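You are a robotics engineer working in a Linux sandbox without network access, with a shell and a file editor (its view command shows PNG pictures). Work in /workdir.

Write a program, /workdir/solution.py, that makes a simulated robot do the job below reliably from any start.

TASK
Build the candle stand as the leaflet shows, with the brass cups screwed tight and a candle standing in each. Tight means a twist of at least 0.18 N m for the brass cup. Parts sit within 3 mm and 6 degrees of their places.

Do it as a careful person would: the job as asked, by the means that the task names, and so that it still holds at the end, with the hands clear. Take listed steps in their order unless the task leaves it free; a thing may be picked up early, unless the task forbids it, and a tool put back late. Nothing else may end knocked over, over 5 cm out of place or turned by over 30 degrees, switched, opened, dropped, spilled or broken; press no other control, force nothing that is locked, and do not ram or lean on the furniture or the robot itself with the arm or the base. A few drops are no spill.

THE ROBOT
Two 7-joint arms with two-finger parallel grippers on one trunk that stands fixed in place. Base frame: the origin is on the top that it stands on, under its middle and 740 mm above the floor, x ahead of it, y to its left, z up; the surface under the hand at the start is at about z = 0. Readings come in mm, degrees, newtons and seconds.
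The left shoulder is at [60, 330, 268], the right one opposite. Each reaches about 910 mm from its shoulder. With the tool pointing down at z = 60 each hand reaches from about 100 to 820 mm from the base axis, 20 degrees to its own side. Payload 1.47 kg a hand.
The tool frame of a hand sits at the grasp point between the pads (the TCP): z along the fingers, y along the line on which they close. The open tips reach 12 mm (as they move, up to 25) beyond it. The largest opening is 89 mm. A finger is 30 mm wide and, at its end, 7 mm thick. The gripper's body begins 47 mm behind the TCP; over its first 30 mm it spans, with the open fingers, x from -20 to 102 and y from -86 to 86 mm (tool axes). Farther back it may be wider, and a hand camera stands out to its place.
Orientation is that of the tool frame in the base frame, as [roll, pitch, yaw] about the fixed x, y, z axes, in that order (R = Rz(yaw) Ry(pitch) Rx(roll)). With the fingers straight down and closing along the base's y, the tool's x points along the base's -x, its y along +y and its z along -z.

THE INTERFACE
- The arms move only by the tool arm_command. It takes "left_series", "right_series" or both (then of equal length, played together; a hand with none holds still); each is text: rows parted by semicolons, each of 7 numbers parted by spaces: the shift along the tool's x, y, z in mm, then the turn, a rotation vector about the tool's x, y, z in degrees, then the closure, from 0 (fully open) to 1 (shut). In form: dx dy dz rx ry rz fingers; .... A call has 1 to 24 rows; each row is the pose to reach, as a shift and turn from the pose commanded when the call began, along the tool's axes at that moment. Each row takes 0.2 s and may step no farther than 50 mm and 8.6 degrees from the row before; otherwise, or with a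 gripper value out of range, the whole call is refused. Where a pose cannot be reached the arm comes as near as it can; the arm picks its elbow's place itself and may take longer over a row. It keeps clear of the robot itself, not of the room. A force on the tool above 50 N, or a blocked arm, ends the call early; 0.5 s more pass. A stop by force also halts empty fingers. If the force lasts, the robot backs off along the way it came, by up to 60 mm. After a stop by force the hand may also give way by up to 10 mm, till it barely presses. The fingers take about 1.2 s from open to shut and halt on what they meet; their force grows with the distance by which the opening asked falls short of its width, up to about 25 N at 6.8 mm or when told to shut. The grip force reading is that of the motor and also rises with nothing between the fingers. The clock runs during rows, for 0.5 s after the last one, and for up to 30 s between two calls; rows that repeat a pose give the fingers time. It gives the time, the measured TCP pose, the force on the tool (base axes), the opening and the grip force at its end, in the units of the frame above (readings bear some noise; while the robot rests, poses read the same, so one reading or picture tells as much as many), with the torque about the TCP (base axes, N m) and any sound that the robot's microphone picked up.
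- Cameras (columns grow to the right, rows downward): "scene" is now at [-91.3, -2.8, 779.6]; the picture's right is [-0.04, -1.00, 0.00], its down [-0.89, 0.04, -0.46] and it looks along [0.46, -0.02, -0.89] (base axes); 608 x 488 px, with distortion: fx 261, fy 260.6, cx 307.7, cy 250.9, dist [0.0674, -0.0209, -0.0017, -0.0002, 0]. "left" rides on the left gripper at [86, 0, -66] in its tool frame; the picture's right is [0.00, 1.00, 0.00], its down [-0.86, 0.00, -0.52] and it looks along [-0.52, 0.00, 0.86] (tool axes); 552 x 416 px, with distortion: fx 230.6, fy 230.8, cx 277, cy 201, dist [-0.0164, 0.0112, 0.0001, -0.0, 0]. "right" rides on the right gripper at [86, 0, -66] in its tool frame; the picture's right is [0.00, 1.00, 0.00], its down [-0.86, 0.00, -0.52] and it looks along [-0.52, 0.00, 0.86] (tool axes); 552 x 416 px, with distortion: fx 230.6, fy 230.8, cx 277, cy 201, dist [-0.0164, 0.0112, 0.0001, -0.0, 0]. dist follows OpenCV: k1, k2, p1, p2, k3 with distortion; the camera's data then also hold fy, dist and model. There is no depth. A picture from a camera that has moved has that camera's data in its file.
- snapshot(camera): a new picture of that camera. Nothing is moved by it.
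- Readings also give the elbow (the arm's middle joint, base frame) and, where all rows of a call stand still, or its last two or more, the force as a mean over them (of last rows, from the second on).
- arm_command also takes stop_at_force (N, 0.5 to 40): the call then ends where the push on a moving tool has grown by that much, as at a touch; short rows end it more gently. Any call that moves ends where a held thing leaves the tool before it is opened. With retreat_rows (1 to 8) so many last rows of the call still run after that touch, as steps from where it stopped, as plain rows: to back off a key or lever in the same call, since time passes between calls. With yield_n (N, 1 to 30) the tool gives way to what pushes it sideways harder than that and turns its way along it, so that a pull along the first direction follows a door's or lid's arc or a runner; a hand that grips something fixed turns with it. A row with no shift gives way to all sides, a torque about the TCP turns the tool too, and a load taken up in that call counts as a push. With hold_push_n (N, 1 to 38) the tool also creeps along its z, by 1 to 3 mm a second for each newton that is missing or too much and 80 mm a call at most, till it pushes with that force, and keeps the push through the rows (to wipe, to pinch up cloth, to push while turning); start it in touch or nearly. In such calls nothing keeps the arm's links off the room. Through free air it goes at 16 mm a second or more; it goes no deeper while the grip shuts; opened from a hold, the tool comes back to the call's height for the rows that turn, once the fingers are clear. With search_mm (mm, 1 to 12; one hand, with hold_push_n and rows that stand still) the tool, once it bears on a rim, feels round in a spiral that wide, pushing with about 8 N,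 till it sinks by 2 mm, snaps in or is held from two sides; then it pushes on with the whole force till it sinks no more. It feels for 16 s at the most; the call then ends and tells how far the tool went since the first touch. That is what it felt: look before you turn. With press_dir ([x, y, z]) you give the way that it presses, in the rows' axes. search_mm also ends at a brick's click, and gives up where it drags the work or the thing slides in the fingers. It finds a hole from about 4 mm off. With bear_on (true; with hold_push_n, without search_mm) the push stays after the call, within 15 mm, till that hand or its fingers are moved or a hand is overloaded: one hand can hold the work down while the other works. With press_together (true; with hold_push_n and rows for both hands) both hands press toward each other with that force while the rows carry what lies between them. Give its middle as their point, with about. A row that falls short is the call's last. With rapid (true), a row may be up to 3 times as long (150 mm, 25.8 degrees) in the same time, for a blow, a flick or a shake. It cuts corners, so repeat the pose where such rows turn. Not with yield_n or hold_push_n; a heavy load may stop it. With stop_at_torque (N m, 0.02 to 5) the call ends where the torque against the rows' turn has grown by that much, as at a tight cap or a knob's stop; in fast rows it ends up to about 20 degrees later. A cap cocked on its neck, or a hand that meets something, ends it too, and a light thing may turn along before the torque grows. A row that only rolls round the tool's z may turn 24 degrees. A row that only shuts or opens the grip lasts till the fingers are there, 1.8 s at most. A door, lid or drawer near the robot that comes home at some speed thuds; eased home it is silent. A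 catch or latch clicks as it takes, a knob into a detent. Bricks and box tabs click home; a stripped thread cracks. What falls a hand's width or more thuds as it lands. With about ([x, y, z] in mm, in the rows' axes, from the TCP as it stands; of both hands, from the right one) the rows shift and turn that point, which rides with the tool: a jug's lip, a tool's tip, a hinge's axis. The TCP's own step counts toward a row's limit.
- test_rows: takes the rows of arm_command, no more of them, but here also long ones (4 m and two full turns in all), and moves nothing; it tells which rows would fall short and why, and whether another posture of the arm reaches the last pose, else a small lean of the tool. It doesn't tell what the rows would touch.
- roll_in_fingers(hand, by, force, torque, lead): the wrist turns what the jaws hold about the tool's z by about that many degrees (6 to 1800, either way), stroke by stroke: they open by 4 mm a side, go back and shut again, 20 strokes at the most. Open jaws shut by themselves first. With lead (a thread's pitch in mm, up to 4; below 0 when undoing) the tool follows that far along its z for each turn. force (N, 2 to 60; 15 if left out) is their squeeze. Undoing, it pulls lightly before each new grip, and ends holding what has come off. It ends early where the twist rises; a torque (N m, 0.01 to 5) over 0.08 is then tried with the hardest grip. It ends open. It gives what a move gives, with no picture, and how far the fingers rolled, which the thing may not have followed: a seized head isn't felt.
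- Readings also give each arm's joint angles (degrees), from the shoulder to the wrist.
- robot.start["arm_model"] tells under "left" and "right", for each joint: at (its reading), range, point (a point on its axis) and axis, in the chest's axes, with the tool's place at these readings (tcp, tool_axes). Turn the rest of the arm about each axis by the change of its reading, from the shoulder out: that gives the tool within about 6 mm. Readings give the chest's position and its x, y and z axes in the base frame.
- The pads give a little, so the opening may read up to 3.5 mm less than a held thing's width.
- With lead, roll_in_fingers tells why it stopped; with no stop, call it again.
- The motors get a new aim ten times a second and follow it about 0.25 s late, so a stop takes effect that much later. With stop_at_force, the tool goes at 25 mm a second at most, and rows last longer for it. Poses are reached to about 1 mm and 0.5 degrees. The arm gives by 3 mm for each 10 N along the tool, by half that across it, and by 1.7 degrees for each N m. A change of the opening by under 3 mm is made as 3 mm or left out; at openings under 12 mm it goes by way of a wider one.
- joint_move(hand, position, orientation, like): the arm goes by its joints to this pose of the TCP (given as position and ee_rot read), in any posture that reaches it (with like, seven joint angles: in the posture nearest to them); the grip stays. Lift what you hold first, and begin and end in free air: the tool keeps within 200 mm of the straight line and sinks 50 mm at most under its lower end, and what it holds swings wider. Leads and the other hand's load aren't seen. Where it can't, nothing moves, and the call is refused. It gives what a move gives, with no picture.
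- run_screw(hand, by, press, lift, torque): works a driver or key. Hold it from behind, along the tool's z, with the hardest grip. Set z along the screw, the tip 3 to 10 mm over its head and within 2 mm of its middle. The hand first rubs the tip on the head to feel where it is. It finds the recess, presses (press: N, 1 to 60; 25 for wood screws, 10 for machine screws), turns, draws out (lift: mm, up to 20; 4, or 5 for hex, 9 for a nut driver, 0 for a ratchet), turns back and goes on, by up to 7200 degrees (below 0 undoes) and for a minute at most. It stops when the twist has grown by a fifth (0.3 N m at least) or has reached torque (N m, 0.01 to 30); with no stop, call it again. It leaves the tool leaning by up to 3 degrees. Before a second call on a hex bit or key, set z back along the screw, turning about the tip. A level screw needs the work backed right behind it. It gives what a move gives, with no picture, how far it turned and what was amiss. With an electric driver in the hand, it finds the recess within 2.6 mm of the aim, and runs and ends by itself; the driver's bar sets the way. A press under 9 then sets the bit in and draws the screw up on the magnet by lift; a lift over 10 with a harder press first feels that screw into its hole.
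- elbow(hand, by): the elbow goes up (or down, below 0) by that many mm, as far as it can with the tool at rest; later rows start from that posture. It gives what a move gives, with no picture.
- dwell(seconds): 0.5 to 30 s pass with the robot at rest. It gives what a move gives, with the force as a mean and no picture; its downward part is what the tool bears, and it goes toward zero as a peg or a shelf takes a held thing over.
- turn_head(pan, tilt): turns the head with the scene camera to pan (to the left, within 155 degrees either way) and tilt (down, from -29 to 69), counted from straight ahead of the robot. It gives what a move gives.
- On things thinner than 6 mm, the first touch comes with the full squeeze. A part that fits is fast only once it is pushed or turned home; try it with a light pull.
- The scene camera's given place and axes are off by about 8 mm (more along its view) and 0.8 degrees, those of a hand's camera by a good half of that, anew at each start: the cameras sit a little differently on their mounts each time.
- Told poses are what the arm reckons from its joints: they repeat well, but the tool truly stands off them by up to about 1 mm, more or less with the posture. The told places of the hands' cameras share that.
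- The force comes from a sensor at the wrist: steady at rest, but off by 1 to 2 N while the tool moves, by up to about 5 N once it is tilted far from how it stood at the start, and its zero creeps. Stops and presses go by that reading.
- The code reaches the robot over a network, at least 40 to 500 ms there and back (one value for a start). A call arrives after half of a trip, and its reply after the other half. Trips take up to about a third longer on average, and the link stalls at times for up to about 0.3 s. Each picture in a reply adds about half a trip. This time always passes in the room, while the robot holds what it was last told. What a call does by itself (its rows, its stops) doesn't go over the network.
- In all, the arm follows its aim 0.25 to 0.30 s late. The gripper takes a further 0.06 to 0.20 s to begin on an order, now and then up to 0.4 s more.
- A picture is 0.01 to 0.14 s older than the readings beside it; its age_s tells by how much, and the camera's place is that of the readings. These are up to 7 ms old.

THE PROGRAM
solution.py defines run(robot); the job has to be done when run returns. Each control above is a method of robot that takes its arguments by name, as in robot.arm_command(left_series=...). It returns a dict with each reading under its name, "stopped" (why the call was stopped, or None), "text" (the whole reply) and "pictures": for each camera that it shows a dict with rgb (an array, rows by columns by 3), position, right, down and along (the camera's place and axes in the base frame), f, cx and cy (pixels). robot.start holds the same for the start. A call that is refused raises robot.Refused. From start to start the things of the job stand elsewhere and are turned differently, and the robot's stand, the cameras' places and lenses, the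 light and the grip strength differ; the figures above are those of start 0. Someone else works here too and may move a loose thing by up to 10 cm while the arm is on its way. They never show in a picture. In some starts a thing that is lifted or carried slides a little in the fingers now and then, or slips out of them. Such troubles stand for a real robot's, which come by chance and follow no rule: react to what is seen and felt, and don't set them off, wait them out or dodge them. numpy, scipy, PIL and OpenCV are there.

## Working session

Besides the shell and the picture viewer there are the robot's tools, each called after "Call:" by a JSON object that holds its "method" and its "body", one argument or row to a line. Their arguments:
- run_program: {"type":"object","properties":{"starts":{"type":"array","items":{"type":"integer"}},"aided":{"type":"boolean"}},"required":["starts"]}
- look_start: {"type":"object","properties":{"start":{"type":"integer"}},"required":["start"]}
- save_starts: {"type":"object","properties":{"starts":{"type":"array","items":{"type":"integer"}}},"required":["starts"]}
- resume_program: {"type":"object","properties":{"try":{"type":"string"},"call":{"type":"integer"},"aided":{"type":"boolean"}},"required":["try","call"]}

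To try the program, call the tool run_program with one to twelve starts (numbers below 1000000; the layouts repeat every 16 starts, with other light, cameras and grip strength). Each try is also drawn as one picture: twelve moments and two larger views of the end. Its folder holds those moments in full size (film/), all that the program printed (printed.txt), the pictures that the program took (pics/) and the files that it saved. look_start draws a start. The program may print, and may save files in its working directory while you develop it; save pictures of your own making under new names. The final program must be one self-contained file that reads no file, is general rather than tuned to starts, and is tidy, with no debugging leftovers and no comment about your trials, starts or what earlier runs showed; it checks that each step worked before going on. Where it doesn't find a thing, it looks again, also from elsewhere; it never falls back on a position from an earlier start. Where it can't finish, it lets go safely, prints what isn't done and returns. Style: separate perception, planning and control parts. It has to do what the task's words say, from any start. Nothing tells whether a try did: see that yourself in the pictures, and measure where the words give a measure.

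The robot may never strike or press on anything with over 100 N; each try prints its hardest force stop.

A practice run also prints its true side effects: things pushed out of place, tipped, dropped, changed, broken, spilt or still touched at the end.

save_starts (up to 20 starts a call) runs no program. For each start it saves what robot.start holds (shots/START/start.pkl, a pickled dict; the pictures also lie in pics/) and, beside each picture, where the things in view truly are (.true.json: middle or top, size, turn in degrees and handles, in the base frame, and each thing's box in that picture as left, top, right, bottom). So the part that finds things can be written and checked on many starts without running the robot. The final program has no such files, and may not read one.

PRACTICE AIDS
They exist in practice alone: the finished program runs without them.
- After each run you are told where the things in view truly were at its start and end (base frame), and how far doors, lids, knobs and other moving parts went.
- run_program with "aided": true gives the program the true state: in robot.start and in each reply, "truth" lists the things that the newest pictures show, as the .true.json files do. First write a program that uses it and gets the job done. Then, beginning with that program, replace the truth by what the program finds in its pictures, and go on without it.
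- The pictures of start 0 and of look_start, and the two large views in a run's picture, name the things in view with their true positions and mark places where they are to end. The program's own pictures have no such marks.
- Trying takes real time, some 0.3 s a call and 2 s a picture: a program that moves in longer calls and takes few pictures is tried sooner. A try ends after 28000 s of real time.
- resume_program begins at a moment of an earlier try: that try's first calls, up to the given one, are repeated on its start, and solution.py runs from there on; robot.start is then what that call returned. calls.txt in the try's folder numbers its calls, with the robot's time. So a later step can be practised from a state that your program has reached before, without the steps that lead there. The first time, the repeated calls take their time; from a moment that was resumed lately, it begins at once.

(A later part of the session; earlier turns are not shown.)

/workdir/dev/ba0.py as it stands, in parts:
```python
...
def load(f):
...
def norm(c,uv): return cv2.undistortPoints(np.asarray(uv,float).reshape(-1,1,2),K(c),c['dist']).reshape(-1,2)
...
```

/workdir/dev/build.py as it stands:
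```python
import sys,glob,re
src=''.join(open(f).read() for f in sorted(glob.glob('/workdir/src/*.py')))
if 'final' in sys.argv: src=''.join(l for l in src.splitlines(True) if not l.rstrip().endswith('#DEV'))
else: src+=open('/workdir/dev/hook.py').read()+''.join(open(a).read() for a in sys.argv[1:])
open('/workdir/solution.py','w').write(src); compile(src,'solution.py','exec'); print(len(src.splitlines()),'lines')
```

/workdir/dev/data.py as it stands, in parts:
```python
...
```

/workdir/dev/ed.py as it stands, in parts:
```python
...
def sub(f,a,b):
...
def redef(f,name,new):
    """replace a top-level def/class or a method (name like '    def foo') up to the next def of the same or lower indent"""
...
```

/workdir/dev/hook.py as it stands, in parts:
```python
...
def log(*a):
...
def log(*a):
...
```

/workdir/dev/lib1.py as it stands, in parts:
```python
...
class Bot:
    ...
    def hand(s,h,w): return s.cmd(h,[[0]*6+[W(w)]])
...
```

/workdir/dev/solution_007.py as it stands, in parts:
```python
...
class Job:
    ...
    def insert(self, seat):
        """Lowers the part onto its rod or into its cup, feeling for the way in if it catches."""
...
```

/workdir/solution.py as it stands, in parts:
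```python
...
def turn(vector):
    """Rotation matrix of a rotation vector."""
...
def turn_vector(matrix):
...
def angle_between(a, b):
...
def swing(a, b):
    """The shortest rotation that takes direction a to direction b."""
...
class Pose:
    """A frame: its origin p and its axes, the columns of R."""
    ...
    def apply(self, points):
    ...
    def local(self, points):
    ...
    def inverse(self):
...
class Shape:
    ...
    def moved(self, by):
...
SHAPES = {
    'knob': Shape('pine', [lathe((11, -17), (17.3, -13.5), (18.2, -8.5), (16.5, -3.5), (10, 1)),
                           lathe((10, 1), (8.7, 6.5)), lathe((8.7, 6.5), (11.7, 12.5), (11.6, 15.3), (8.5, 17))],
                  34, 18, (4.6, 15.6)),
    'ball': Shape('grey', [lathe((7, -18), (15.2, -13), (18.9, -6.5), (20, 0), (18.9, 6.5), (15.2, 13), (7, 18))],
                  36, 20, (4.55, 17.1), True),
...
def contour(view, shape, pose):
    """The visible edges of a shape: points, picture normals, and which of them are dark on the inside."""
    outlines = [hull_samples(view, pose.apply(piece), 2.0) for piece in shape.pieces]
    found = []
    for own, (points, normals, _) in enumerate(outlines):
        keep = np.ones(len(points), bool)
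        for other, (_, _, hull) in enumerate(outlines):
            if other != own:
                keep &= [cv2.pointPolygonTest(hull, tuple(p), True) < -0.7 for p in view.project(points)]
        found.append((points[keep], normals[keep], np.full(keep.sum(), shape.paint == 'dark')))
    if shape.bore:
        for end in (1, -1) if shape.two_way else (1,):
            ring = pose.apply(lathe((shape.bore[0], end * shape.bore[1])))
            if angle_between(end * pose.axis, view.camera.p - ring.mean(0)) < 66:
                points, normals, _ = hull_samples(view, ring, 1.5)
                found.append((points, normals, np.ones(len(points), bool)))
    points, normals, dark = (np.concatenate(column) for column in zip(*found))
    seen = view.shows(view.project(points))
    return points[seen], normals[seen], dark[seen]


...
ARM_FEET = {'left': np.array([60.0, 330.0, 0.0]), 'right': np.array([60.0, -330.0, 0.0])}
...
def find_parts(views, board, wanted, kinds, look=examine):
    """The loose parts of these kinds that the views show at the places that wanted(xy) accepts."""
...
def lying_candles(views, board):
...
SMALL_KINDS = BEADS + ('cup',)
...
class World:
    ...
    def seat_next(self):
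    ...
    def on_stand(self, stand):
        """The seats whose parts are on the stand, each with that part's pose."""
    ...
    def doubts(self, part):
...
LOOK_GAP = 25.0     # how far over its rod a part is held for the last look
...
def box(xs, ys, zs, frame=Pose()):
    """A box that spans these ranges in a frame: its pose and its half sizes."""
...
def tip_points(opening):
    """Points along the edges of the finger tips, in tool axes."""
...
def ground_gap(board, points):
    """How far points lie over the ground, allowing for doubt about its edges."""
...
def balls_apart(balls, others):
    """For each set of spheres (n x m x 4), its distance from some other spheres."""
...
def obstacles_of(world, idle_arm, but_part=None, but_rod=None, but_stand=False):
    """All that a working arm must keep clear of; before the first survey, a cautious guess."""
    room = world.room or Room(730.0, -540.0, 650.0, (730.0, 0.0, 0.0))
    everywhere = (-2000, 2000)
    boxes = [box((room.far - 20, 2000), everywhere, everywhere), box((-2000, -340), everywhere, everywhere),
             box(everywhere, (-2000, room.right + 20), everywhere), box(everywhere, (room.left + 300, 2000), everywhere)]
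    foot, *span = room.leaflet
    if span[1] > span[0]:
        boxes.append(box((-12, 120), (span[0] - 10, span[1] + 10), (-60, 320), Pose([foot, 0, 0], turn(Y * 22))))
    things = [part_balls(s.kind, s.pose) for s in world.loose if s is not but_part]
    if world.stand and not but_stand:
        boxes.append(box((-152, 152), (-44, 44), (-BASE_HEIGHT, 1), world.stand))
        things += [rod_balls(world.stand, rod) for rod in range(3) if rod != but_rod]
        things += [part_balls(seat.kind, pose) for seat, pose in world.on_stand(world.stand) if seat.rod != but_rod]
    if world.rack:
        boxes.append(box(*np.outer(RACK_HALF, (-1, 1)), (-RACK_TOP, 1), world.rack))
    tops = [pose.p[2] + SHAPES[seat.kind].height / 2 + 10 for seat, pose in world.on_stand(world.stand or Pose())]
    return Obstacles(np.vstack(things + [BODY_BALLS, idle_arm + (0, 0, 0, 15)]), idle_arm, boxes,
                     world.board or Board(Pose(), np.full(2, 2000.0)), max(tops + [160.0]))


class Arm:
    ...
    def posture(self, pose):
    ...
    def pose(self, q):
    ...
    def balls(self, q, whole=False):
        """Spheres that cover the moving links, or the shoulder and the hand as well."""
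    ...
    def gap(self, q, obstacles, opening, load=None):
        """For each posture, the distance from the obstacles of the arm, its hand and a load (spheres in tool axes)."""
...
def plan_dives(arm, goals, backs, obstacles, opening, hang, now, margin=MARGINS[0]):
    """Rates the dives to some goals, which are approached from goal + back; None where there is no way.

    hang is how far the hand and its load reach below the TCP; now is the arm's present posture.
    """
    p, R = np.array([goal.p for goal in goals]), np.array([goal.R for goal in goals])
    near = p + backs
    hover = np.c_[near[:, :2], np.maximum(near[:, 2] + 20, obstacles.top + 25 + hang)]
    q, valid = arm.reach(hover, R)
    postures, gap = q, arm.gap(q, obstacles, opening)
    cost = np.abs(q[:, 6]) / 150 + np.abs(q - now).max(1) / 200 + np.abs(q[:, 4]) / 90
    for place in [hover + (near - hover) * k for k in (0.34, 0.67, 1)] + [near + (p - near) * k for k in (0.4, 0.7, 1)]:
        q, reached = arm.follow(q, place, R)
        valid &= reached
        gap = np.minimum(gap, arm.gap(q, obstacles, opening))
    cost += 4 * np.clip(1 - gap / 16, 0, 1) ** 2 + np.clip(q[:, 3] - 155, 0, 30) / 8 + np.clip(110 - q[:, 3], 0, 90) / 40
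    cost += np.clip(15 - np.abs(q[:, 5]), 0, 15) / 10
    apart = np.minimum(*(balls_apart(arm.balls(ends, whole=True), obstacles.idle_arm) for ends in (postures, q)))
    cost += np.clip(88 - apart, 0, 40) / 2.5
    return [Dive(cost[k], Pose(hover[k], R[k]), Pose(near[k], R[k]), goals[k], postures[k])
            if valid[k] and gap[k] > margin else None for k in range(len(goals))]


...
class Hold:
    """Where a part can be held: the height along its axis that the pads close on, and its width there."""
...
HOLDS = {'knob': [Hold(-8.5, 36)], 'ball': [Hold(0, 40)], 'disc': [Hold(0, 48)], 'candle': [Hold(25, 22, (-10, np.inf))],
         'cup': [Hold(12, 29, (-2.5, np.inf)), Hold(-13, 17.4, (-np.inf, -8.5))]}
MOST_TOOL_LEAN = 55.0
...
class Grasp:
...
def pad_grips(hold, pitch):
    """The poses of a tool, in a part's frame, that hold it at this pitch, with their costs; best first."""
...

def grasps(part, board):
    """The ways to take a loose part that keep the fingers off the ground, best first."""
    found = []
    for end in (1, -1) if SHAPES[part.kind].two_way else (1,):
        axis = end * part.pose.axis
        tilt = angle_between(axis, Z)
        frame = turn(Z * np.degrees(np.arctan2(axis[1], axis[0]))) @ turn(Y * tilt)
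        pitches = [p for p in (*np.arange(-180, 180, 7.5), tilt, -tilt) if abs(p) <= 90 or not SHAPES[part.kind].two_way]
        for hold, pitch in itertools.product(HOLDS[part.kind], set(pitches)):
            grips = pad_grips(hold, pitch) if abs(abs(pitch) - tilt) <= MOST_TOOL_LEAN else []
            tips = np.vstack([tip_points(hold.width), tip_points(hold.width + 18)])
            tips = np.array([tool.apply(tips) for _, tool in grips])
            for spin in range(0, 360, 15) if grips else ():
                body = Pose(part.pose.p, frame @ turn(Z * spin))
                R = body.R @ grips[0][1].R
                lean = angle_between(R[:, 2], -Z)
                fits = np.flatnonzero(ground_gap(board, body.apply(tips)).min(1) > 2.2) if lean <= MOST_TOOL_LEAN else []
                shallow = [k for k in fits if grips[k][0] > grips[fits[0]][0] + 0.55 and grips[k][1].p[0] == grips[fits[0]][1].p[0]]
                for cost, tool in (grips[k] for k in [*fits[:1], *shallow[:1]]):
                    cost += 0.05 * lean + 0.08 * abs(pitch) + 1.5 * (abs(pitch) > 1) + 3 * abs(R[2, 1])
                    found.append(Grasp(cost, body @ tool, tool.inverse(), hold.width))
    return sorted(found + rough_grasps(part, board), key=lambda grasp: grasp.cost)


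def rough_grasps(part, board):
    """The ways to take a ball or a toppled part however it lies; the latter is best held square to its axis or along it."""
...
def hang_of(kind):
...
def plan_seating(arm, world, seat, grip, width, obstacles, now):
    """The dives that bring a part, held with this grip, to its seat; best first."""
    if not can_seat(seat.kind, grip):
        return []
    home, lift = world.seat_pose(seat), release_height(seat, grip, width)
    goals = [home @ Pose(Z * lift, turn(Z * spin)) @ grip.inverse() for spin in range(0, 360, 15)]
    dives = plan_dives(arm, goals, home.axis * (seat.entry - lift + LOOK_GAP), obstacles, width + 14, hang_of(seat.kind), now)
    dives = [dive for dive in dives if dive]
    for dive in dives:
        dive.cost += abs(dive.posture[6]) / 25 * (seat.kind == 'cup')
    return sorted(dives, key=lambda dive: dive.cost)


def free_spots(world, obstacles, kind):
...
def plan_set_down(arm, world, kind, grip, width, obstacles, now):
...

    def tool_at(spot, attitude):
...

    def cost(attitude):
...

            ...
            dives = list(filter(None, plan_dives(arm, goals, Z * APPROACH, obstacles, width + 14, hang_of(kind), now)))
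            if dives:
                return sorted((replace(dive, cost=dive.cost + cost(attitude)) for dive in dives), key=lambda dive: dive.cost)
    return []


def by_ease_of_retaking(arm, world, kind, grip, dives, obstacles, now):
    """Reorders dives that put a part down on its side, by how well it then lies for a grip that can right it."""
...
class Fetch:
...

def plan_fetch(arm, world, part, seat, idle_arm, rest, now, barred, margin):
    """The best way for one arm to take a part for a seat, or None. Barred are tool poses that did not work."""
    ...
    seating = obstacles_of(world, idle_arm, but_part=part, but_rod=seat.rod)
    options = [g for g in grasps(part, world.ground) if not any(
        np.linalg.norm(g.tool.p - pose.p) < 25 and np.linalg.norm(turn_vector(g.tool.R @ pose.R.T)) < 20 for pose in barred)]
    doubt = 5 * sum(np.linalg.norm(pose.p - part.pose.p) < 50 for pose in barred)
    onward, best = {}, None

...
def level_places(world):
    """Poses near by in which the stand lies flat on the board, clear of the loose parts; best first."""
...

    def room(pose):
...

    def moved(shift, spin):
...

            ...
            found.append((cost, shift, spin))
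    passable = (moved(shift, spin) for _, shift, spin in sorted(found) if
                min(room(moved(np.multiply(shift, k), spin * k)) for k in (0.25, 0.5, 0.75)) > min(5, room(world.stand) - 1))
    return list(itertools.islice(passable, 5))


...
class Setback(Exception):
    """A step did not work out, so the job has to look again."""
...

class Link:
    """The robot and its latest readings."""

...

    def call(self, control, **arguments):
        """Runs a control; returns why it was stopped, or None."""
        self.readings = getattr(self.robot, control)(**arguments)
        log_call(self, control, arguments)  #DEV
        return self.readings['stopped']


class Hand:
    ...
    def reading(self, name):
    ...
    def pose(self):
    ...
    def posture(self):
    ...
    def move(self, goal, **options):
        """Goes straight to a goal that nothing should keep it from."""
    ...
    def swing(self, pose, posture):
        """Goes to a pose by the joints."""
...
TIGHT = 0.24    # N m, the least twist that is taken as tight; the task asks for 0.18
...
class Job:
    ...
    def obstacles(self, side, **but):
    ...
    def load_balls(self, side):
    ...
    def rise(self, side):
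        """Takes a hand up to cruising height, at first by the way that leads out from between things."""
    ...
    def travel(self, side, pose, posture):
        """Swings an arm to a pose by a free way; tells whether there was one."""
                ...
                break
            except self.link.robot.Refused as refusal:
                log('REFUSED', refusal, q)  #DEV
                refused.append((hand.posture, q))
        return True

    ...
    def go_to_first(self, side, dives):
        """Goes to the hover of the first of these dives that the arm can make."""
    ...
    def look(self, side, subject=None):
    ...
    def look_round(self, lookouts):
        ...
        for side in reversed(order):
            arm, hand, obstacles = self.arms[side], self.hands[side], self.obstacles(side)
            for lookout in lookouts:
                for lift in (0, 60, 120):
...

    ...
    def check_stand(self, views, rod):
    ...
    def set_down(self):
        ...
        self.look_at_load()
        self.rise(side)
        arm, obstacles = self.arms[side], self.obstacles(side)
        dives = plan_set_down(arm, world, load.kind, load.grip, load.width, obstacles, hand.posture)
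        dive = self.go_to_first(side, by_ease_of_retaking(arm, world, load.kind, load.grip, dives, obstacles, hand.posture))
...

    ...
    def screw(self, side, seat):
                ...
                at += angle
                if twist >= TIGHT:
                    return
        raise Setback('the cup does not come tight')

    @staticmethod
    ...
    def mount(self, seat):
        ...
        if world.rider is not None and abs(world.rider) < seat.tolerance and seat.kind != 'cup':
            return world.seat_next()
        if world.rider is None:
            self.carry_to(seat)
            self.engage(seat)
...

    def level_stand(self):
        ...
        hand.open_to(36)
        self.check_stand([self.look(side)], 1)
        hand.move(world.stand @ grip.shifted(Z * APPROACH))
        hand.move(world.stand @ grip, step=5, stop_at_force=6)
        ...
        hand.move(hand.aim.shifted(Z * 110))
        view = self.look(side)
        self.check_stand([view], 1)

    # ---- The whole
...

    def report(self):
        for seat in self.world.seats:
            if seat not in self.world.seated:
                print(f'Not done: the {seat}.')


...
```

View /workdir/dev/v.png

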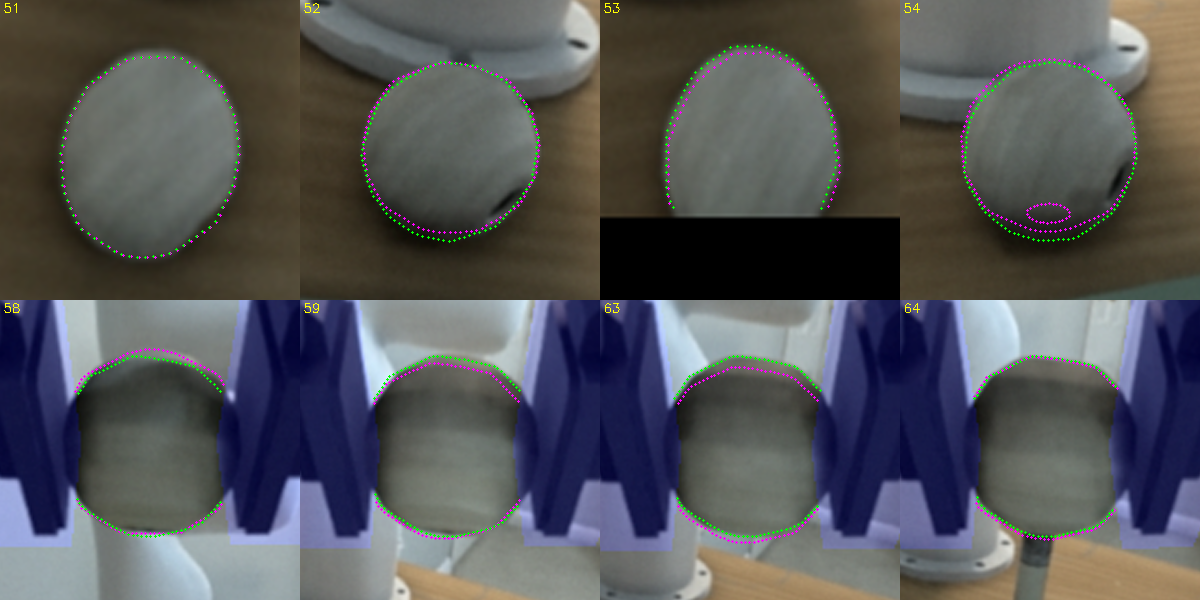

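```bash
cd /workdir; python3 - <<'EOF'
import glob,re
n=0
for f in sorted(glob.glob('runs/01[2-7]_start*/log.txt')):
    L=open(f).read().split('\n')
    for i,l in enumerate(L):
        m=re.search(r'held ball .*pitch ([\d.]+)/([\d.]+) q ([\d.]+)',l)
        if m:
            n+=1
            if abs(float(m[1])-float(m[2]))>7: print(f[5:16],m[1],m[2],m[3],re.findall(r'pic \d+',L[i-1]),re.findall(r'ball\[[^]]*\] y\S+ T\d+',L[i-1]))
print(n)
EOF
for s in 64 70 72 68 69; do echo; grep -B7 SETBACK runs/017_start$s/log.txt | sed -E "s/  +/ /g; s/base\[[^]]*\] y[-0-9]* T0//; s/ q \[[^]]*\]//" | cut -c1-190 | head -9; done
```

```text
012_start9/ 22.3 31.8 0.83 ['pic 44'] ['ball[172, 75, 216] y38 T0']
012_start9/ 30.2 38.6 0.76 ['pic 66'] ['ball[173, -26, 221] y22 T1']
012_start9/ 38.6 59.2 0.67 ['pic 67'] ['ball[174, -24, 200] y28 T45']
014_start32 0.1 7.3 0.84 ['pic 41'] ['ball[307, 132, 223] y-122 T7']
017_start75 52.4 28.4 0.58 ['pic 58'] ['ball[324, -165, 223] y-164 T174']
483

247 refit ball [ 374.7 -365.7 26.9] [-0.5 -0.5 0. ] tilt 0/1 e 1.00 q 1.00
250 . 118 arm_c r [374.7, -365.9, 91.8] w 58.0 F [0.1, 0.1, 0.4] 
250 pic 40 r  ball[375, -365, 27] y177 T0
250 refit ball [ 375.1 -365.4 26.9] [ 0.4 0.3 -0. ] tilt 0/1 e 0.99 q 0.99
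254 . 120 arm_c r [375.0, -366.1, 36.8] w 58.0 F [-0.1, 0.0, 0.3] {'stop_at_force': 6}
256 . 121 arm_c r [375.2, -366.1, 37.1] w 38.0 F [-0.2, -0.1, 0.5] 
258 . 122 arm_c r [375.2, -365.7, 91.4] w 27.2 F [0.1, 0.0, 0.5] stopped in row 4 (right hand): the held thing left the tool; the commanded pose is now the measured one
258 SETBACK the right hand did not get through (stopped in row 4 (right hand): the held thing left the tool; the commanded pose is now the measured one)
260 . 123 arm_c r [374.4, -365.6, 225.7] w 0.0 F [0.2, -0.3, 0.2] 

424 refit cup [ 392.6 -219.4 27.3] [-0.1 0.1 0. ] tilt 0/0 e 0.99 q 0.99
426 . 273 arm_c r [392.7, -219.5, 105.4] w 46.8 F [0.1, 0.1, 0.3] 
426 pic 72 r  cup[393, -219, 27] y133 T0
426 refit cup [ 392.8 -219.7 27.4] [ 0.3 -0.2 0.1] tilt 0/0 e 0.98 q 0.88
429 . 275 arm_c r [393.0, -219.4, 50.3] w 46.8 F [0.0, -0.2, 0.3] {'stop_at_force': 6}
430 . 276 arm_c r [392.7, -219.5, 50.0] w 0.0 F [-0.2, 0.0, 0.0] 
432 . 277 arm_c r [392.8, -219.5, 50.0] w 47.2 F [-0.3, -0.3, 0.2] 
432 SETBACK the fingers did not close properly on the cup

281 . 143 arm_c l [147.8, -41.9, 86.6] w 66.3 F [0.4, -0.5, 0.3] 
281 pic 46 l  disc[150, -47, 15] y-176 T20
281 refit disc [149.5 -47.1 16.5] [-0.9 -0.3 2.5] tilt 19/20 e 0.91 q 0.91
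283 . 145 arm_c l [145.8, -40.0, 88.5] w 66.3 F [0.4, -0.4, -0.2] 
286 . 146 arm_c l [147.7, -45.5, 33.4] w 66.3 F [0.4, -0.5, 0.0] {'stop_at_force': 6}
288 . 147 arm_c l [147.7, -45.7, 33.6] w 0.0 F [0.3, -0.1, -0.2] 
290 . 148 arm_c l [147.7, -45.8, 33.7] w 65.5 F [0.4, -0.2, 0.0] 
290 SETBACK the fingers did not close properly on the disc

250 test every row is in reach
250 pic 45 r  disc[120, -132, 10] y68 T0
250 refit disc [ 119.8 -131.8 10.3] [-0.3 -0.1 0. ] tilt 0/0 e 0.85 q 0.94
254 . 138 arm_c r [120.2, -128.5, 82.1] w 66.2 F [-0.7, -0.2, 0.5] 
254 pic 46 r 
254 refit disc [ 119. -131.5 10.3] [-0.8 0.4 0. ] tilt 0/0 e 0.06 q 0.00
254 noticed disc [135.2 -59.1 11.1] tilt 0 q 0.97
254 SETBACK the disc is not where it was

271 . 133 arm_c l [227.5, -13.5, 65.6] w 35.1 F [0.0, 0.3, -0.1] {'stop_at_force': 7, 'yield_n': 2}
271 lower: rest -0.1 of 111.5 False
272 . 134 arm_c l [227.4, -13.4, 65.6] w 50.7 F [-0.1, 0.3, 0.0] 
274 . 135 arm_c l [226.2, -13.6, 225.0] w 50.7 F [0.0, 0.2, 0.1] 
274 pic 38 l  knob[239, -6, 54] y-70 T0
274 track [ 0.4 -0.8 0. ] [0.2 0.1 0. ] sup 0.77 0.85 rod [238.9 -6.1 37. ]
274 best q 0.50 None
274 SETBACK the knob on the middle rod is not in its place
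```

```bash
cd /workdir; python3 - <<'EOF'
import glob,pickle,numpy as np
for r in sorted(glob.glob('runs/017_start*')):
    D=pickle.load(open(r+'/shots.pkl','rb')); T=D['shots'][-1]['truth']
    print(r[-2:],len(T),' '.join('%s%d:T%s'%(t[0].split()[-1][:3],t[1][2],t[3]) for t in T if t[3] not in (0,180) or 'red' in t[0]))
EOF
ls runs/017_start75; cat runs/017_start75/printed.txt | cut -c1-200; tail -3 runs/017_start75/calls.txt | cut -c1-200
```

```text
64 16 can178:T0 can178:T0 can218:T0
65 16 can178:T0 can218:T0 can178:T0
66 16 can178:T0 can178:T0 can218:T0
67 16 can218:T0 can178:T0 can178:T0
68 16 can178:T0 can218:T0 can178:T0
69 16 can178:T0 can218:T0 can178:T0
70 16 can178:T0 can218:T0 can178:T0
71 16 can178:T0 can218:T0 can178:T0
72 16 can178:T0 can218:T0 can178:T0
73 16 can178:T0 can218:T0 can178:T0
74 16 can178:T0 can218:T0 can178:T0
75 16 can178:T0 can218:T0 can178:T0
calls.txt
film
film.png
log.txt
pics
printed.txt
shots.pkl
solution.py
t 978 wall 1883 cpu 71|330 the ball does not lie as it seemed to|397 the ball has turned in the fingers|487 the right hand did not get through (stopped in row 4 (right |492 the disc slipped out of the
518 975.0 s arm_command
519 975.4 s snapshot
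520 977.7 s joint_move
```

```bash
cd /workdir && cp -r src src_017 && cat > /tmp/e2.py <<'EOF'
import sys; sys.path.insert(0,'/workdir/dev')
from ed import *
sub('f','''class Link:''','''class Refusal(Setback):
    """The robot would not make a move."""


class Link:''')
sub('f','''        self.readings = getattr(self.robot, control)(**arguments)
''','''        try:
            self.readings = getattr(self.robot, control)(**arguments)
        except self.robot.Refused as refusal:
            raise Refusal(f'a move was refused ({refusal})') from refusal
''')
sub('g','''            except self.link.robot.Refused as refusal:
                log('REFUSED', refusal, q)  #DEV
''','''            except Refusal:
                log('REFUSED', q)  #DEV
''')
sub('g','''            except self.link.robot.Refused as refusal:
                log('SETBACK', 'refused', refusal)  #DEV
                setback = Setback(f'a move was refused ({refusal})')
''','')
sub('g','''        world.seat_next()
        self.rise(side)
''','''        self.rise(side)
        world.seat_next()
''')
sub('g','''        view = self.look(side)
        self.check_stand([view], 1)
''','''        self.check_stand([self.look(side)], 1)
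''')
EOF
python3 /tmp/e2.py; python3 dev/build.py final; python3 - <<'EOF'
import ast,re,collections
src=open('/workdir/solution.py').read(); t=ast.parse(src)
words=collections.Counter(re.findall(r'\w+',src))
names=set()
for n in ast.walk(t):
    if isinstance(n,(ast.FunctionDef,ast.ClassDef)): names.add(n.name)
    if isinstance(n,ast.Name) and isinstance(n.ctx,ast.Store): names.add(n.id)
    if isinstance(n,ast.Attribute) and isinstance(n.ctx,ast.Store): names.add(n.attr)
    if isinstance(n,ast.alias): names.add(n.asname or n.name)
print('once:',[n for n in names if words[n]<2])
for f in ast.walk(t):
    if isinstance(f,ast.FunctionDef):
        st={n.id for n in ast.walk(f) if isinstance(n,ast.Name) and isinstance(n.ctx,ast.Store)}|{a.arg for a in f.args.args+f.args.kwonlyargs}
        ld={n.id for n in ast.walk(f) if isinstance(n,ast.Name) and isinstance(n.ctx,ast.Load)}
        if st-ld-{'_','self'}: print(f.name,st-ld-{'_','self'})
for i,l in enumerate(src.split('\n'),1):
    if len(l)>120: print(i,len(l),l.strip()[:150])
print([ (i,l) for i,l in enumerate(src.split('\n'),1) if re.search(r'\blog|DEV|truth|start \d',l)])
EOF
```

```text
2358 lines
once: ['__str__', '__post_init__', '__matmul__']
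591 132 BORE_LEANS = np.array([turn(Z * heading) @ turn(Y * lean) for lean in range(1, 79, 2) for heading in np.arange(0, 360, 120 / lean)])
932 122 stack = [(seat.kind, pose.p) for seat, pose in self.on_stand(Pose()) if seat.rod == rod and seat.kind != 'candle']
1006 124 found = standing + lying_candles(views, self.ground) + find_parts(views, self.ground, self.open_ground, SMALL_KINDS)
1036 123 if max(seen.quality, edges) < 0.47 - 0.07 * self.doubts(part) or np.linalg.norm(seen.pose.p - part.pose.p) > reach:
1066 124 MARGINS = (2.0, -3.0)   # least gap between the padded outlines of hand and obstacles: as a rule, and if nothing else serves
1094 123 return np.array([[*pose.apply(Z * z), r] for z, r in [*((z, 12) for z in range(-46, 39, 12)), (48, 9.5), (60, 5)]])
1183 121 box(everywhere, (-2000, room.right + 20), everywhere), box(everywhere, (room.left + 300, 2000), everywhere)]
1264 129 spheres += [(p + R @ np.array(at, float), r) for at, r in (((0, 0, -15), 60), ((0, 0, -85), 80), ((85, 0, -85), 40))]
1347 121 cost += 4 * np.clip(1 - gap / 16, 0, 1) ** 2 + np.clip(q[:, 3] - 155, 0, 30) / 8 + np.clip(110 - q[:, 3], 0, 90) / 40
1363 121 HOLDS = {'knob': [Hold(-8.5, 36)], 'ball': [Hold(0, 40)], 'disc': [Hold(0, 48)], 'candle': [Hold(25, 22, (-10, np.inf))],
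1405 121 pitches = [p for p in (*np.arange(-180, 180, 7.5), tilt, -tilt) if abs(p) <= 90 or not SHAPES[part.kind].two_way]
1414 121 fits = np.flatnonzero(ground_gap(board, body.apply(tips)).min(1) > 2.2) if lean <= MOST_TOOL_LEAN else []
1415 132 shallow = [k for k in fits if grips[k][0] > grips[fits[0]][0] + 0.55 and grips[k][1].p[0] == grips[fits[0]][1].p[0]]
1423 124 """The ways to take a ball or a toppled part however it lies; the latter is best held square to its axis or along it."""
1433 126 found.append(Grasp(12 + 0.05 * abs(lean) - 0.3 * inset + 8 * skew, tool, tool.inverse() @ part.pose, width, True))
1464 122 return Pose(tool.local(part.pose.p) * (1, 0, 1), swing(planned.axis, axis * np.sign(axis @ planned.axis)) @ planned.R)
1513 126 dives = plan_dives(arm, goals, home.axis * (seat.entry - lift + LOOK_GAP), obstacles, width + 14, hang_of(seat.kind), now)
1550 125 return sorted((replace(dive, cost=dive.cost + cost(attitude)) for dive in dives), key=lambda dive: dive.cost)
1586 125 np.linalg.norm(g.tool.p - pose.p) < 25 and np.linalg.norm(turn_vector(g.tool.R @ pose.R.T)) < 20 for pose in barred)]
1660 125 min(room(moved(np.multiply(shift, k), spin * k)) for k in (0.25, 0.5, 0.75)) > min(5, room(world.stand) - 1))
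1726 123 return Pose(self.reading('position'), Rotation.from_euler('xyz', self.reading('ee_rot'), degrees=True).as_matrix())
1921 126 if (posture is not None and arm.gap(posture[None], obstacles, hand.opening, self.load_balls(side))[0] > 15
1991 128 too_wide = fetch.grasp.rough and np.ptp(part.pose.apply(SHAPES[part.kind].cloud) @ goal.R[:, 1]) > fetch.grasp.width + 8
2068 124 dive = self.go_to_first(side, by_ease_of_retaking(arm, world, load.kind, load.grip, dives, obstacles, hand.posture))
2262 142 for place, side in itertools.product(level_places(world), sorted(self.hands, key=lambda side: -world.stand.p[1] * ARM_FEET[side][1])):
[(218, '        r, g, b = cv2.split(np.log(self.smooth))')]
```

```bash
cd /workdir && cat > /tmp/e3.py <<'EOF'
import sys; sys.path.insert(0,'/workdir/dev')
from ed import *
sub('c','''BORE_LEANS = np.array([turn(Z * heading) @ turn(Y * lean) for lean in range(1, 79, 2) for heading in np.arange(0, 360, 120 / lean)])''',
'''BORE_LEANS = np.array([turn(Z * heading) @ turn(Y * lean)
                       for lean in range(1, 79, 2) for heading in np.arange(0, 360, 120 / lean)])''')
sub('d','''        stack = [(seat.kind, pose.p) for seat, pose in self.on_stand(Pose()) if seat.rod == rod and seat.kind != 'candle']
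''','''        stack = [(seat.kind, pose.p) for seat, pose in self.on_stand(Pose())
                 if seat.rod == rod and seat.kind != 'candle']
''')
sub('d','''        found = standing + lying_candles(views, self.ground) + find_parts(views, self.ground, self.open_ground, SMALL_KINDS)
''','''        found = standing + lying_candles(views, self.ground)
        found += find_parts(views, self.ground, self.open_ground, SMALL_KINDS)
''')
sub('d','''        if max(seen.quality, edges) < 0.47 - 0.07 * self.doubts(part) or np.linalg.norm(seen.pose.p - part.pose.p) > reach:
''','''        unclear = max(seen.quality, edges) < 0.47 - 0.07 * self.doubts(part)
        if unclear or np.linalg.norm(seen.pose.p - part.pose.p) > reach:
''')
sub('e','''MARGINS = (2.0, -3.0)   # least gap between the padded outlines of hand and obstacles: as a rule, and if nothing else serves
''','''MARGINS = (2.0, -3.0)   # least gap between the padded outlines of hand and obstacles: as a rule, and at a pinch
''')
sub('e','''        return np.array([[*pose.apply(Z * z), r] for z, r in [*((z, 12) for z in range(-46, 39, 12)), (48, 9.5), (60, 5)]])
''','''        heights_and_radii = [*((z, 12) for z in range(-46, 39, 12)), (48, 9.5), (60, 5)]
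        return np.array([[*pose.apply(Z * z), radius] for z, radius in heights_and_radii])
''')
sub('e','''    everywhere = (-2000, 2000)
    boxes = [box((room.far - 20, 2000), everywhere, everywhere), box((-2000, -340), everywhere, everywhere),
             box(everywhere, (-2000, room.right + 20), everywhere), box(everywhere, (room.left + 300, 2000), everywhere)]
''','''    wide = (-2000, 2000)
    boxes = [box((room.far - 20, 2000), wide, wide), box((-2000, -340), wide, wide),
             box(wide, (-2000, room.right + 20), wide), box(wide, (room.left + 300, 2000), wide)]
''')
sub('e','''            spheres += [(p + R @ np.array(at, float), r) for at, r in (((0, 0, -15), 60), ((0, 0, -85), 80), ((85, 0, -85), 40))]
            spheres += [(shoulder, 65)]
''','''            spheres += [(p + R @ (Z * -15), 60), (p + R @ (Z * -85), 80), (p + R @ (X - Z) * 85, 40), (shoulder, 65)]
''')
sub('e','''    cost += 4 * np.clip(1 - gap / 16, 0, 1) ** 2 + np.clip(q[:, 3] - 155, 0, 30) / 8 + np.clip(110 - q[:, 3], 0, 90) / 40
    cost += np.clip(15 - np.abs(q[:, 5]), 0, 15) / 10
    apart = np.minimum(*(balls_apart(arm.balls(ends, whole=True), obstacles.idle_arm) for ends in (postures, q)))
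    cost += np.clip(88 - apart, 0, 40) / 2.5
''','''    apart = np.minimum(*(balls_apart(arm.balls(ends, whole=True), obstacles.idle_arm) for ends in (postures, q)))
    cost += 4 * np.clip(1 - gap / 16, 0, 1) ** 2 + np.clip(88 - apart, 0, 40) / 2.5     # tight spots
    cost += np.clip(q[:, 3] - 155, 0, 30) / 8 + np.clip(110 - q[:, 3], 0, 90) / 40      # a folded or stretched elbow
    cost += np.clip(15 - np.abs(q[:, 5]), 0, 15) / 10                                   # a straight wrist
''')
sub('e','''HOLDS = {'knob': [Hold(-8.5, 36)], 'ball': [Hold(0, 40)], 'disc': [Hold(0, 48)], 'candle': [Hold(25, 22, (-10, np.inf))],
         'cup': [Hold(12, 29, (-2.5, np.inf)), Hold(-13, 17.4, (-np.inf, -8.5))]}
''','''HOLDS = {'knob': [Hold(-8.5, 36)], 'ball': [Hold(0, 40)], 'disc': [Hold(0, 48)],
         'cup': [Hold(12, 29, (-2.5, np.inf)), Hold(-13, 17.4, (-np.inf, -8.5))],
         'candle': [Hold(25, 22, (-10, np.inf))]}
''')
redef('e','def grasps','''
def deep_and_shallow(grips):
    """The best of some grips, and the next one in line with it that takes the part less deeply."""
    shallow = [(cost, tool) for cost, tool in grips if cost > grips[0][0] + 0.55 and tool.p[0] == grips[0][1].p[0]]
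    return grips[:1] + shallow[:1]


def grasps(part, board):
    """The ways to take a loose part that keep the fingers off the ground, best first."""
    found, two_way = [], SHAPES[part.kind].two_way
    for end in (1, -1) if two_way else (1,):
        axis = end * part.pose.axis
        tilt = angle_between(axis, Z)
        frame = turn(Z * np.degrees(np.arctan2(axis[1], axis[0]))) @ turn(Y * tilt)
        pitches = {pitch for pitch in (*np.arange(-180, 180, 7.5), tilt, -tilt) if abs(pitch) <= 90 or not two_way}
        for hold, pitch in itertools.product(HOLDS[part.kind], pitches):
            grips = pad_grips(hold, pitch) if abs(abs(pitch) - tilt) <= MOST_TOOL_LEAN else []
            tips = np.vstack([tip_points(hold.width), tip_points(hold.width + 18)])
            tips = np.array([tool.apply(tips) for _, tool in grips])
            for spin in range(0, 360, 15) if grips else ():
                body = Pose(part.pose.p, frame @ turn(Z * spin))
                R = body.R @ grips[0][1].R
                lean = angle_between(R[:, 2], -Z)
                if lean > MOST_TOOL_LEAN:
                    continue
                clear = ground_gap(board, body.apply(tips)).min(1) > 2.2
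                for cost, tool in deep_and_shallow(list(itertools.compress(grips, clear))):
                    cost += 0.05 * lean + 0.08 * abs(pitch) + 1.5 * (abs(pitch) > 1) + 3 * abs(R[2, 1])
                    found.append(Grasp(cost, body @ tool, tool.inverse(), hold.width))
    return sorted(found + rough_grasps(part, board), key=lambda grasp: grasp.cost)
''')
sub('e','''    """The ways to take a ball or a toppled part however it lies; the latter is best held square to its axis or along it."""''',
'''    """The ways to take a ball or a toppled part however it lies; best with the pads along or across its axis."""''')
sub('e','''            found.append(Grasp(12 + 0.05 * abs(lean) - 0.3 * inset + 8 * skew, tool, tool.inverse() @ part.pose, width, True))
''','''            cost = 12 + 0.05 * abs(lean) - 0.3 * inset + 8 * skew
            found.append(Grasp(cost, tool, tool.inverse() @ part.pose, width, rough=True))
''')
sub('e','''    return Pose(tool.local(part.pose.p) * (1, 0, 1), swing(planned.axis, axis * np.sign(axis @ planned.axis)) @ planned.R)
''','''    axis *= np.sign(axis @ planned.axis)
    return Pose(tool.local(part.pose.p) * (1, 0, 1), swing(planned.axis, axis) @ planned.R)
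''')
sub('e','''    dives = plan_dives(arm, goals, home.axis * (seat.entry - lift + LOOK_GAP), obstacles, width + 14, hang_of(seat.kind), now)
    dives = [dive for dive in dives if dive]
''','''    back = home.axis * (seat.entry - lift + LOOK_GAP)
    dives = list(filter(None, plan_dives(arm, goals, back, obstacles, width + 14, hang_of(seat.kind), now)))
''')
sub('e','''            if dives:
                return sorted((replace(dive, cost=dive.cost + cost(attitude)) for dive in dives), key=lambda dive: dive.cost)
''','''            for dive in dives:
                dive.cost += cost(attitude)
            if dives:
                return sorted(dives, key=lambda dive: dive.cost)
''')
sub('e','''    options = [g for g in grasps(part, world.ground) if not any(
        np.linalg.norm(g.tool.p - pose.p) < 25 and np.linalg.norm(turn_vector(g.tool.R @ pose.R.T)) < 20 for pose in barred)]
''','''    options = [grasp for grasp in grasps(part, world.ground) if not any(alike(grasp.tool, pose) for pose in barred)]
''')
sub('e','''def plan_fetch(''','''def alike(a, b):
    return np.linalg.norm(a.p - b.p) < 25 and np.linalg.norm(turn_vector(a.R @ b.R.T)) < 20


def plan_fetch(''')
sub('e','''    found = []
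    for *shift, spin in itertools.product''','''    def passable(shift, spin):
        return all(room(moved(np.multiply(shift, k), spin * k)) > min(5, room(world.stand) - 1) for k in (0.25, 0.5, 0.75))

    found = []
    for *shift, spin in itertools.product''')
sub('e','''        return all(room(moved(np.multiply(shift, k), spin * k)) > min(5, room(world.stand) - 1) for k in (0.25, 0.5, 0.75))
''','''        least = min(room(moved(np.multiply(shift, k), spin * k)) for k in (0.25, 0.5, 0.75))
        return least > min(5, room(world.stand) - 1)
''')
sub('e','''    passable = (moved(shift, spin) for _, shift, spin in sorted(found) if
                min(room(moved(np.multiply(shift, k), spin * k)) for k in (0.25, 0.5, 0.75)) > min(5, room(world.stand) - 1))
    return list(itertools.islice(passable, 5))
''','''    return list(itertools.islice((moved(shift, spin) for _, shift, spin in sorted(found) if passable(shift, spin)), 5))
''')
sub('f','''        return Pose(self.reading('position'), Rotation.from_euler('xyz', self.reading('ee_rot'), degrees=True).as_matrix())
''','''        facing = Rotation.from_euler('xyz', self.reading('ee_rot'), degrees=True)
        return Pose(self.reading('position'), facing.as_matrix())
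''')
sub('g','''                    if (posture is not None and arm.gap(posture[None], obstacles, hand.opening, self.load_balls(side))[0] > 15
                            and self.travel(side, pose, posture)):
''','''                    if (posture is not None and arm.gap(posture[None], obstacles, hand.opening, load)[0] > 15
                            and self.travel(side, pose, posture)):
''')
sub('g','''            arm, hand, obstacles = self.arms[side], self.hands[side], self.obstacles(side)
            for lookout''','''            arm, hand, obstacles, load = self.arms[side], self.hands[side], self.obstacles(side), self.load_balls(side)
            for lookout''')
sub('g','''        too_wide = fetch.grasp.rough and np.ptp(part.pose.apply(SHAPES[part.kind].cloud) @ goal.R[:, 1]) > fetch.grasp.width + 8
        if too_wide or angle_between(now.axis, before.axis) > 15:
''','''        width = np.ptp(part.pose.apply(SHAPES[part.kind].cloud) @ goal.R[:, 1])
        if (fetch.grasp.rough and width > fetch.grasp.width + 8) or angle_between(now.axis, before.axis) > 15:
''')
sub('g','''        dive = self.go_to_first(side, by_ease_of_retaking(arm, world, load.kind, load.grip, dives, obstacles, hand.posture))
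''','''        dives = by_ease_of_retaking(arm, world, load.kind, load.grip, dives, obstacles, hand.posture)
        dive = self.go_to_first(side, dives)
''')
sub('g','''        for place, side in itertools.product(level_places(world), sorted(self.hands, key=lambda side: -world.stand.p[1] * ARM_FEET[side][1])):
''','''        sides = sorted(self.hands, key=lambda side: np.linalg.norm(world.stand.p - ARM_FEET[side]))
        for place, side in itertools.product(level_places(world), sides):
''')
EOF
cd dev; python3 p1.py 9 0 5 > /tmp/before.txt; python3 /tmp/e3.py; python3 p1.py 9 0 5 > /tmp/after.txt; diff <(sed 's/ [0-9.]*s$//' /tmp/before.txt) <(sed 's/ [0-9.]*s$//' /tmp/after.txt) && echo same; cd ..; python3 dev/build.py final; awk 'length>120{print FILENAME": "FNR": "length}' solution.py; python3 -c "import solution"; sed -n 1,20p solution.py
```

```text
same
2382 lines
"""Builds the candle stand: beads threaded on three rods, brass cups screwed on, candles set in.

Lengths are in mm and angles in degrees, in the robot's base frame unless said otherwise.
"""
import copy
import itertools
from dataclasses import dataclass, field, replace

import cv2
import numpy as np
from scipy.optimize import least_squares
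from scipy.sparse.csgraph import dijkstra
from scipy.spatial.distance import cdist
from scipy.spatial.transform import Rotation

# ======================================================================================
# Geometry
# ======================================================================================

X, Y, Z = np.eye(3)
```

```bash
cd /workdir && cat > /tmp/e4.py <<'EOF'
import sys; sys.path.insert(0,'/workdir/dev')
from ed import *
sub('a','''Lengths are in mm and angles''','''Perception fits models of the kit to the pictures of the hand cameras. Planning chooses grasps and free ways for
the arms. Control makes the moves. The job runs them part by part in the leaflet's order, checks each step, and
looks again when one did not work.

Lengths are in mm and angles''')
sub('g','''                if twist >= TIGHT:
                    return
''','''                if twist >= TIGHT:
                    print(f'The {seat} was tightened with {twist:.2f} N m.')
                    return
''')
sub('g','''    def report(self):
        for seat in self.world.seats:
            if seat not in self.world.seated:
                print(f'Not done: the {seat}.')
''','''    def report(self):
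        undone = [f'Not done: the {seat}.' for seat in self.world.seats if seat not in self.world.seated]
        print('\\n'.join(undone) or 'The candle stand is built.')
''')
EOF
python3 /tmp/e4.py; python3 dev/build.py final; python3 -c "import solution"; grep -n "^# =" -A1 solution.py | grep -v "=====" | grep "#"; tail -32 solution.py; cp solution.py dev/final_018.py
```

```text
2386 lines
21-# Geometry
103-# The kit
199-# Perception
1065-# Planning
1709-# Control
1841-# The job
            while self.world.next_seat and self.persist(self.mount, self.world.next_seat):
                pass

    def let_go(self):
        """Puts down what is still held, on the spot if need be, and takes the hands clear."""
        if self.load:
            side, hand = self.load.side, self.hands[self.load.side]
            try:
                self.set_down()
            except Setback:
                hand.glide(hand.aim.shifted(Z * (BOARD_TOP - hand.aim.p[2])), step=5, stop_at_force=4)
                self.hold(None)
        for side in sorted(self.hands, key=lambda side: side != self.last_side):
            hand = self.hands[side]
            try:
                if hand.closure == 1:
                    hand.open_to(hand.opening + 14)
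                self.rise(side)
                self.rest(side)
            except Setback as trouble:
                print(f'Not done: clearing the hands, as {trouble}.')

    def report(self):
        undone = [f'Not done: the {seat}.' for seat in self.world.seats if seat not in self.world.seated]
        print('\n'.join(undone) or 'The candle stand is built.')


def run(robot):
    job = Job(robot)
    job.build()
    job.let_go()
    job.report()
```

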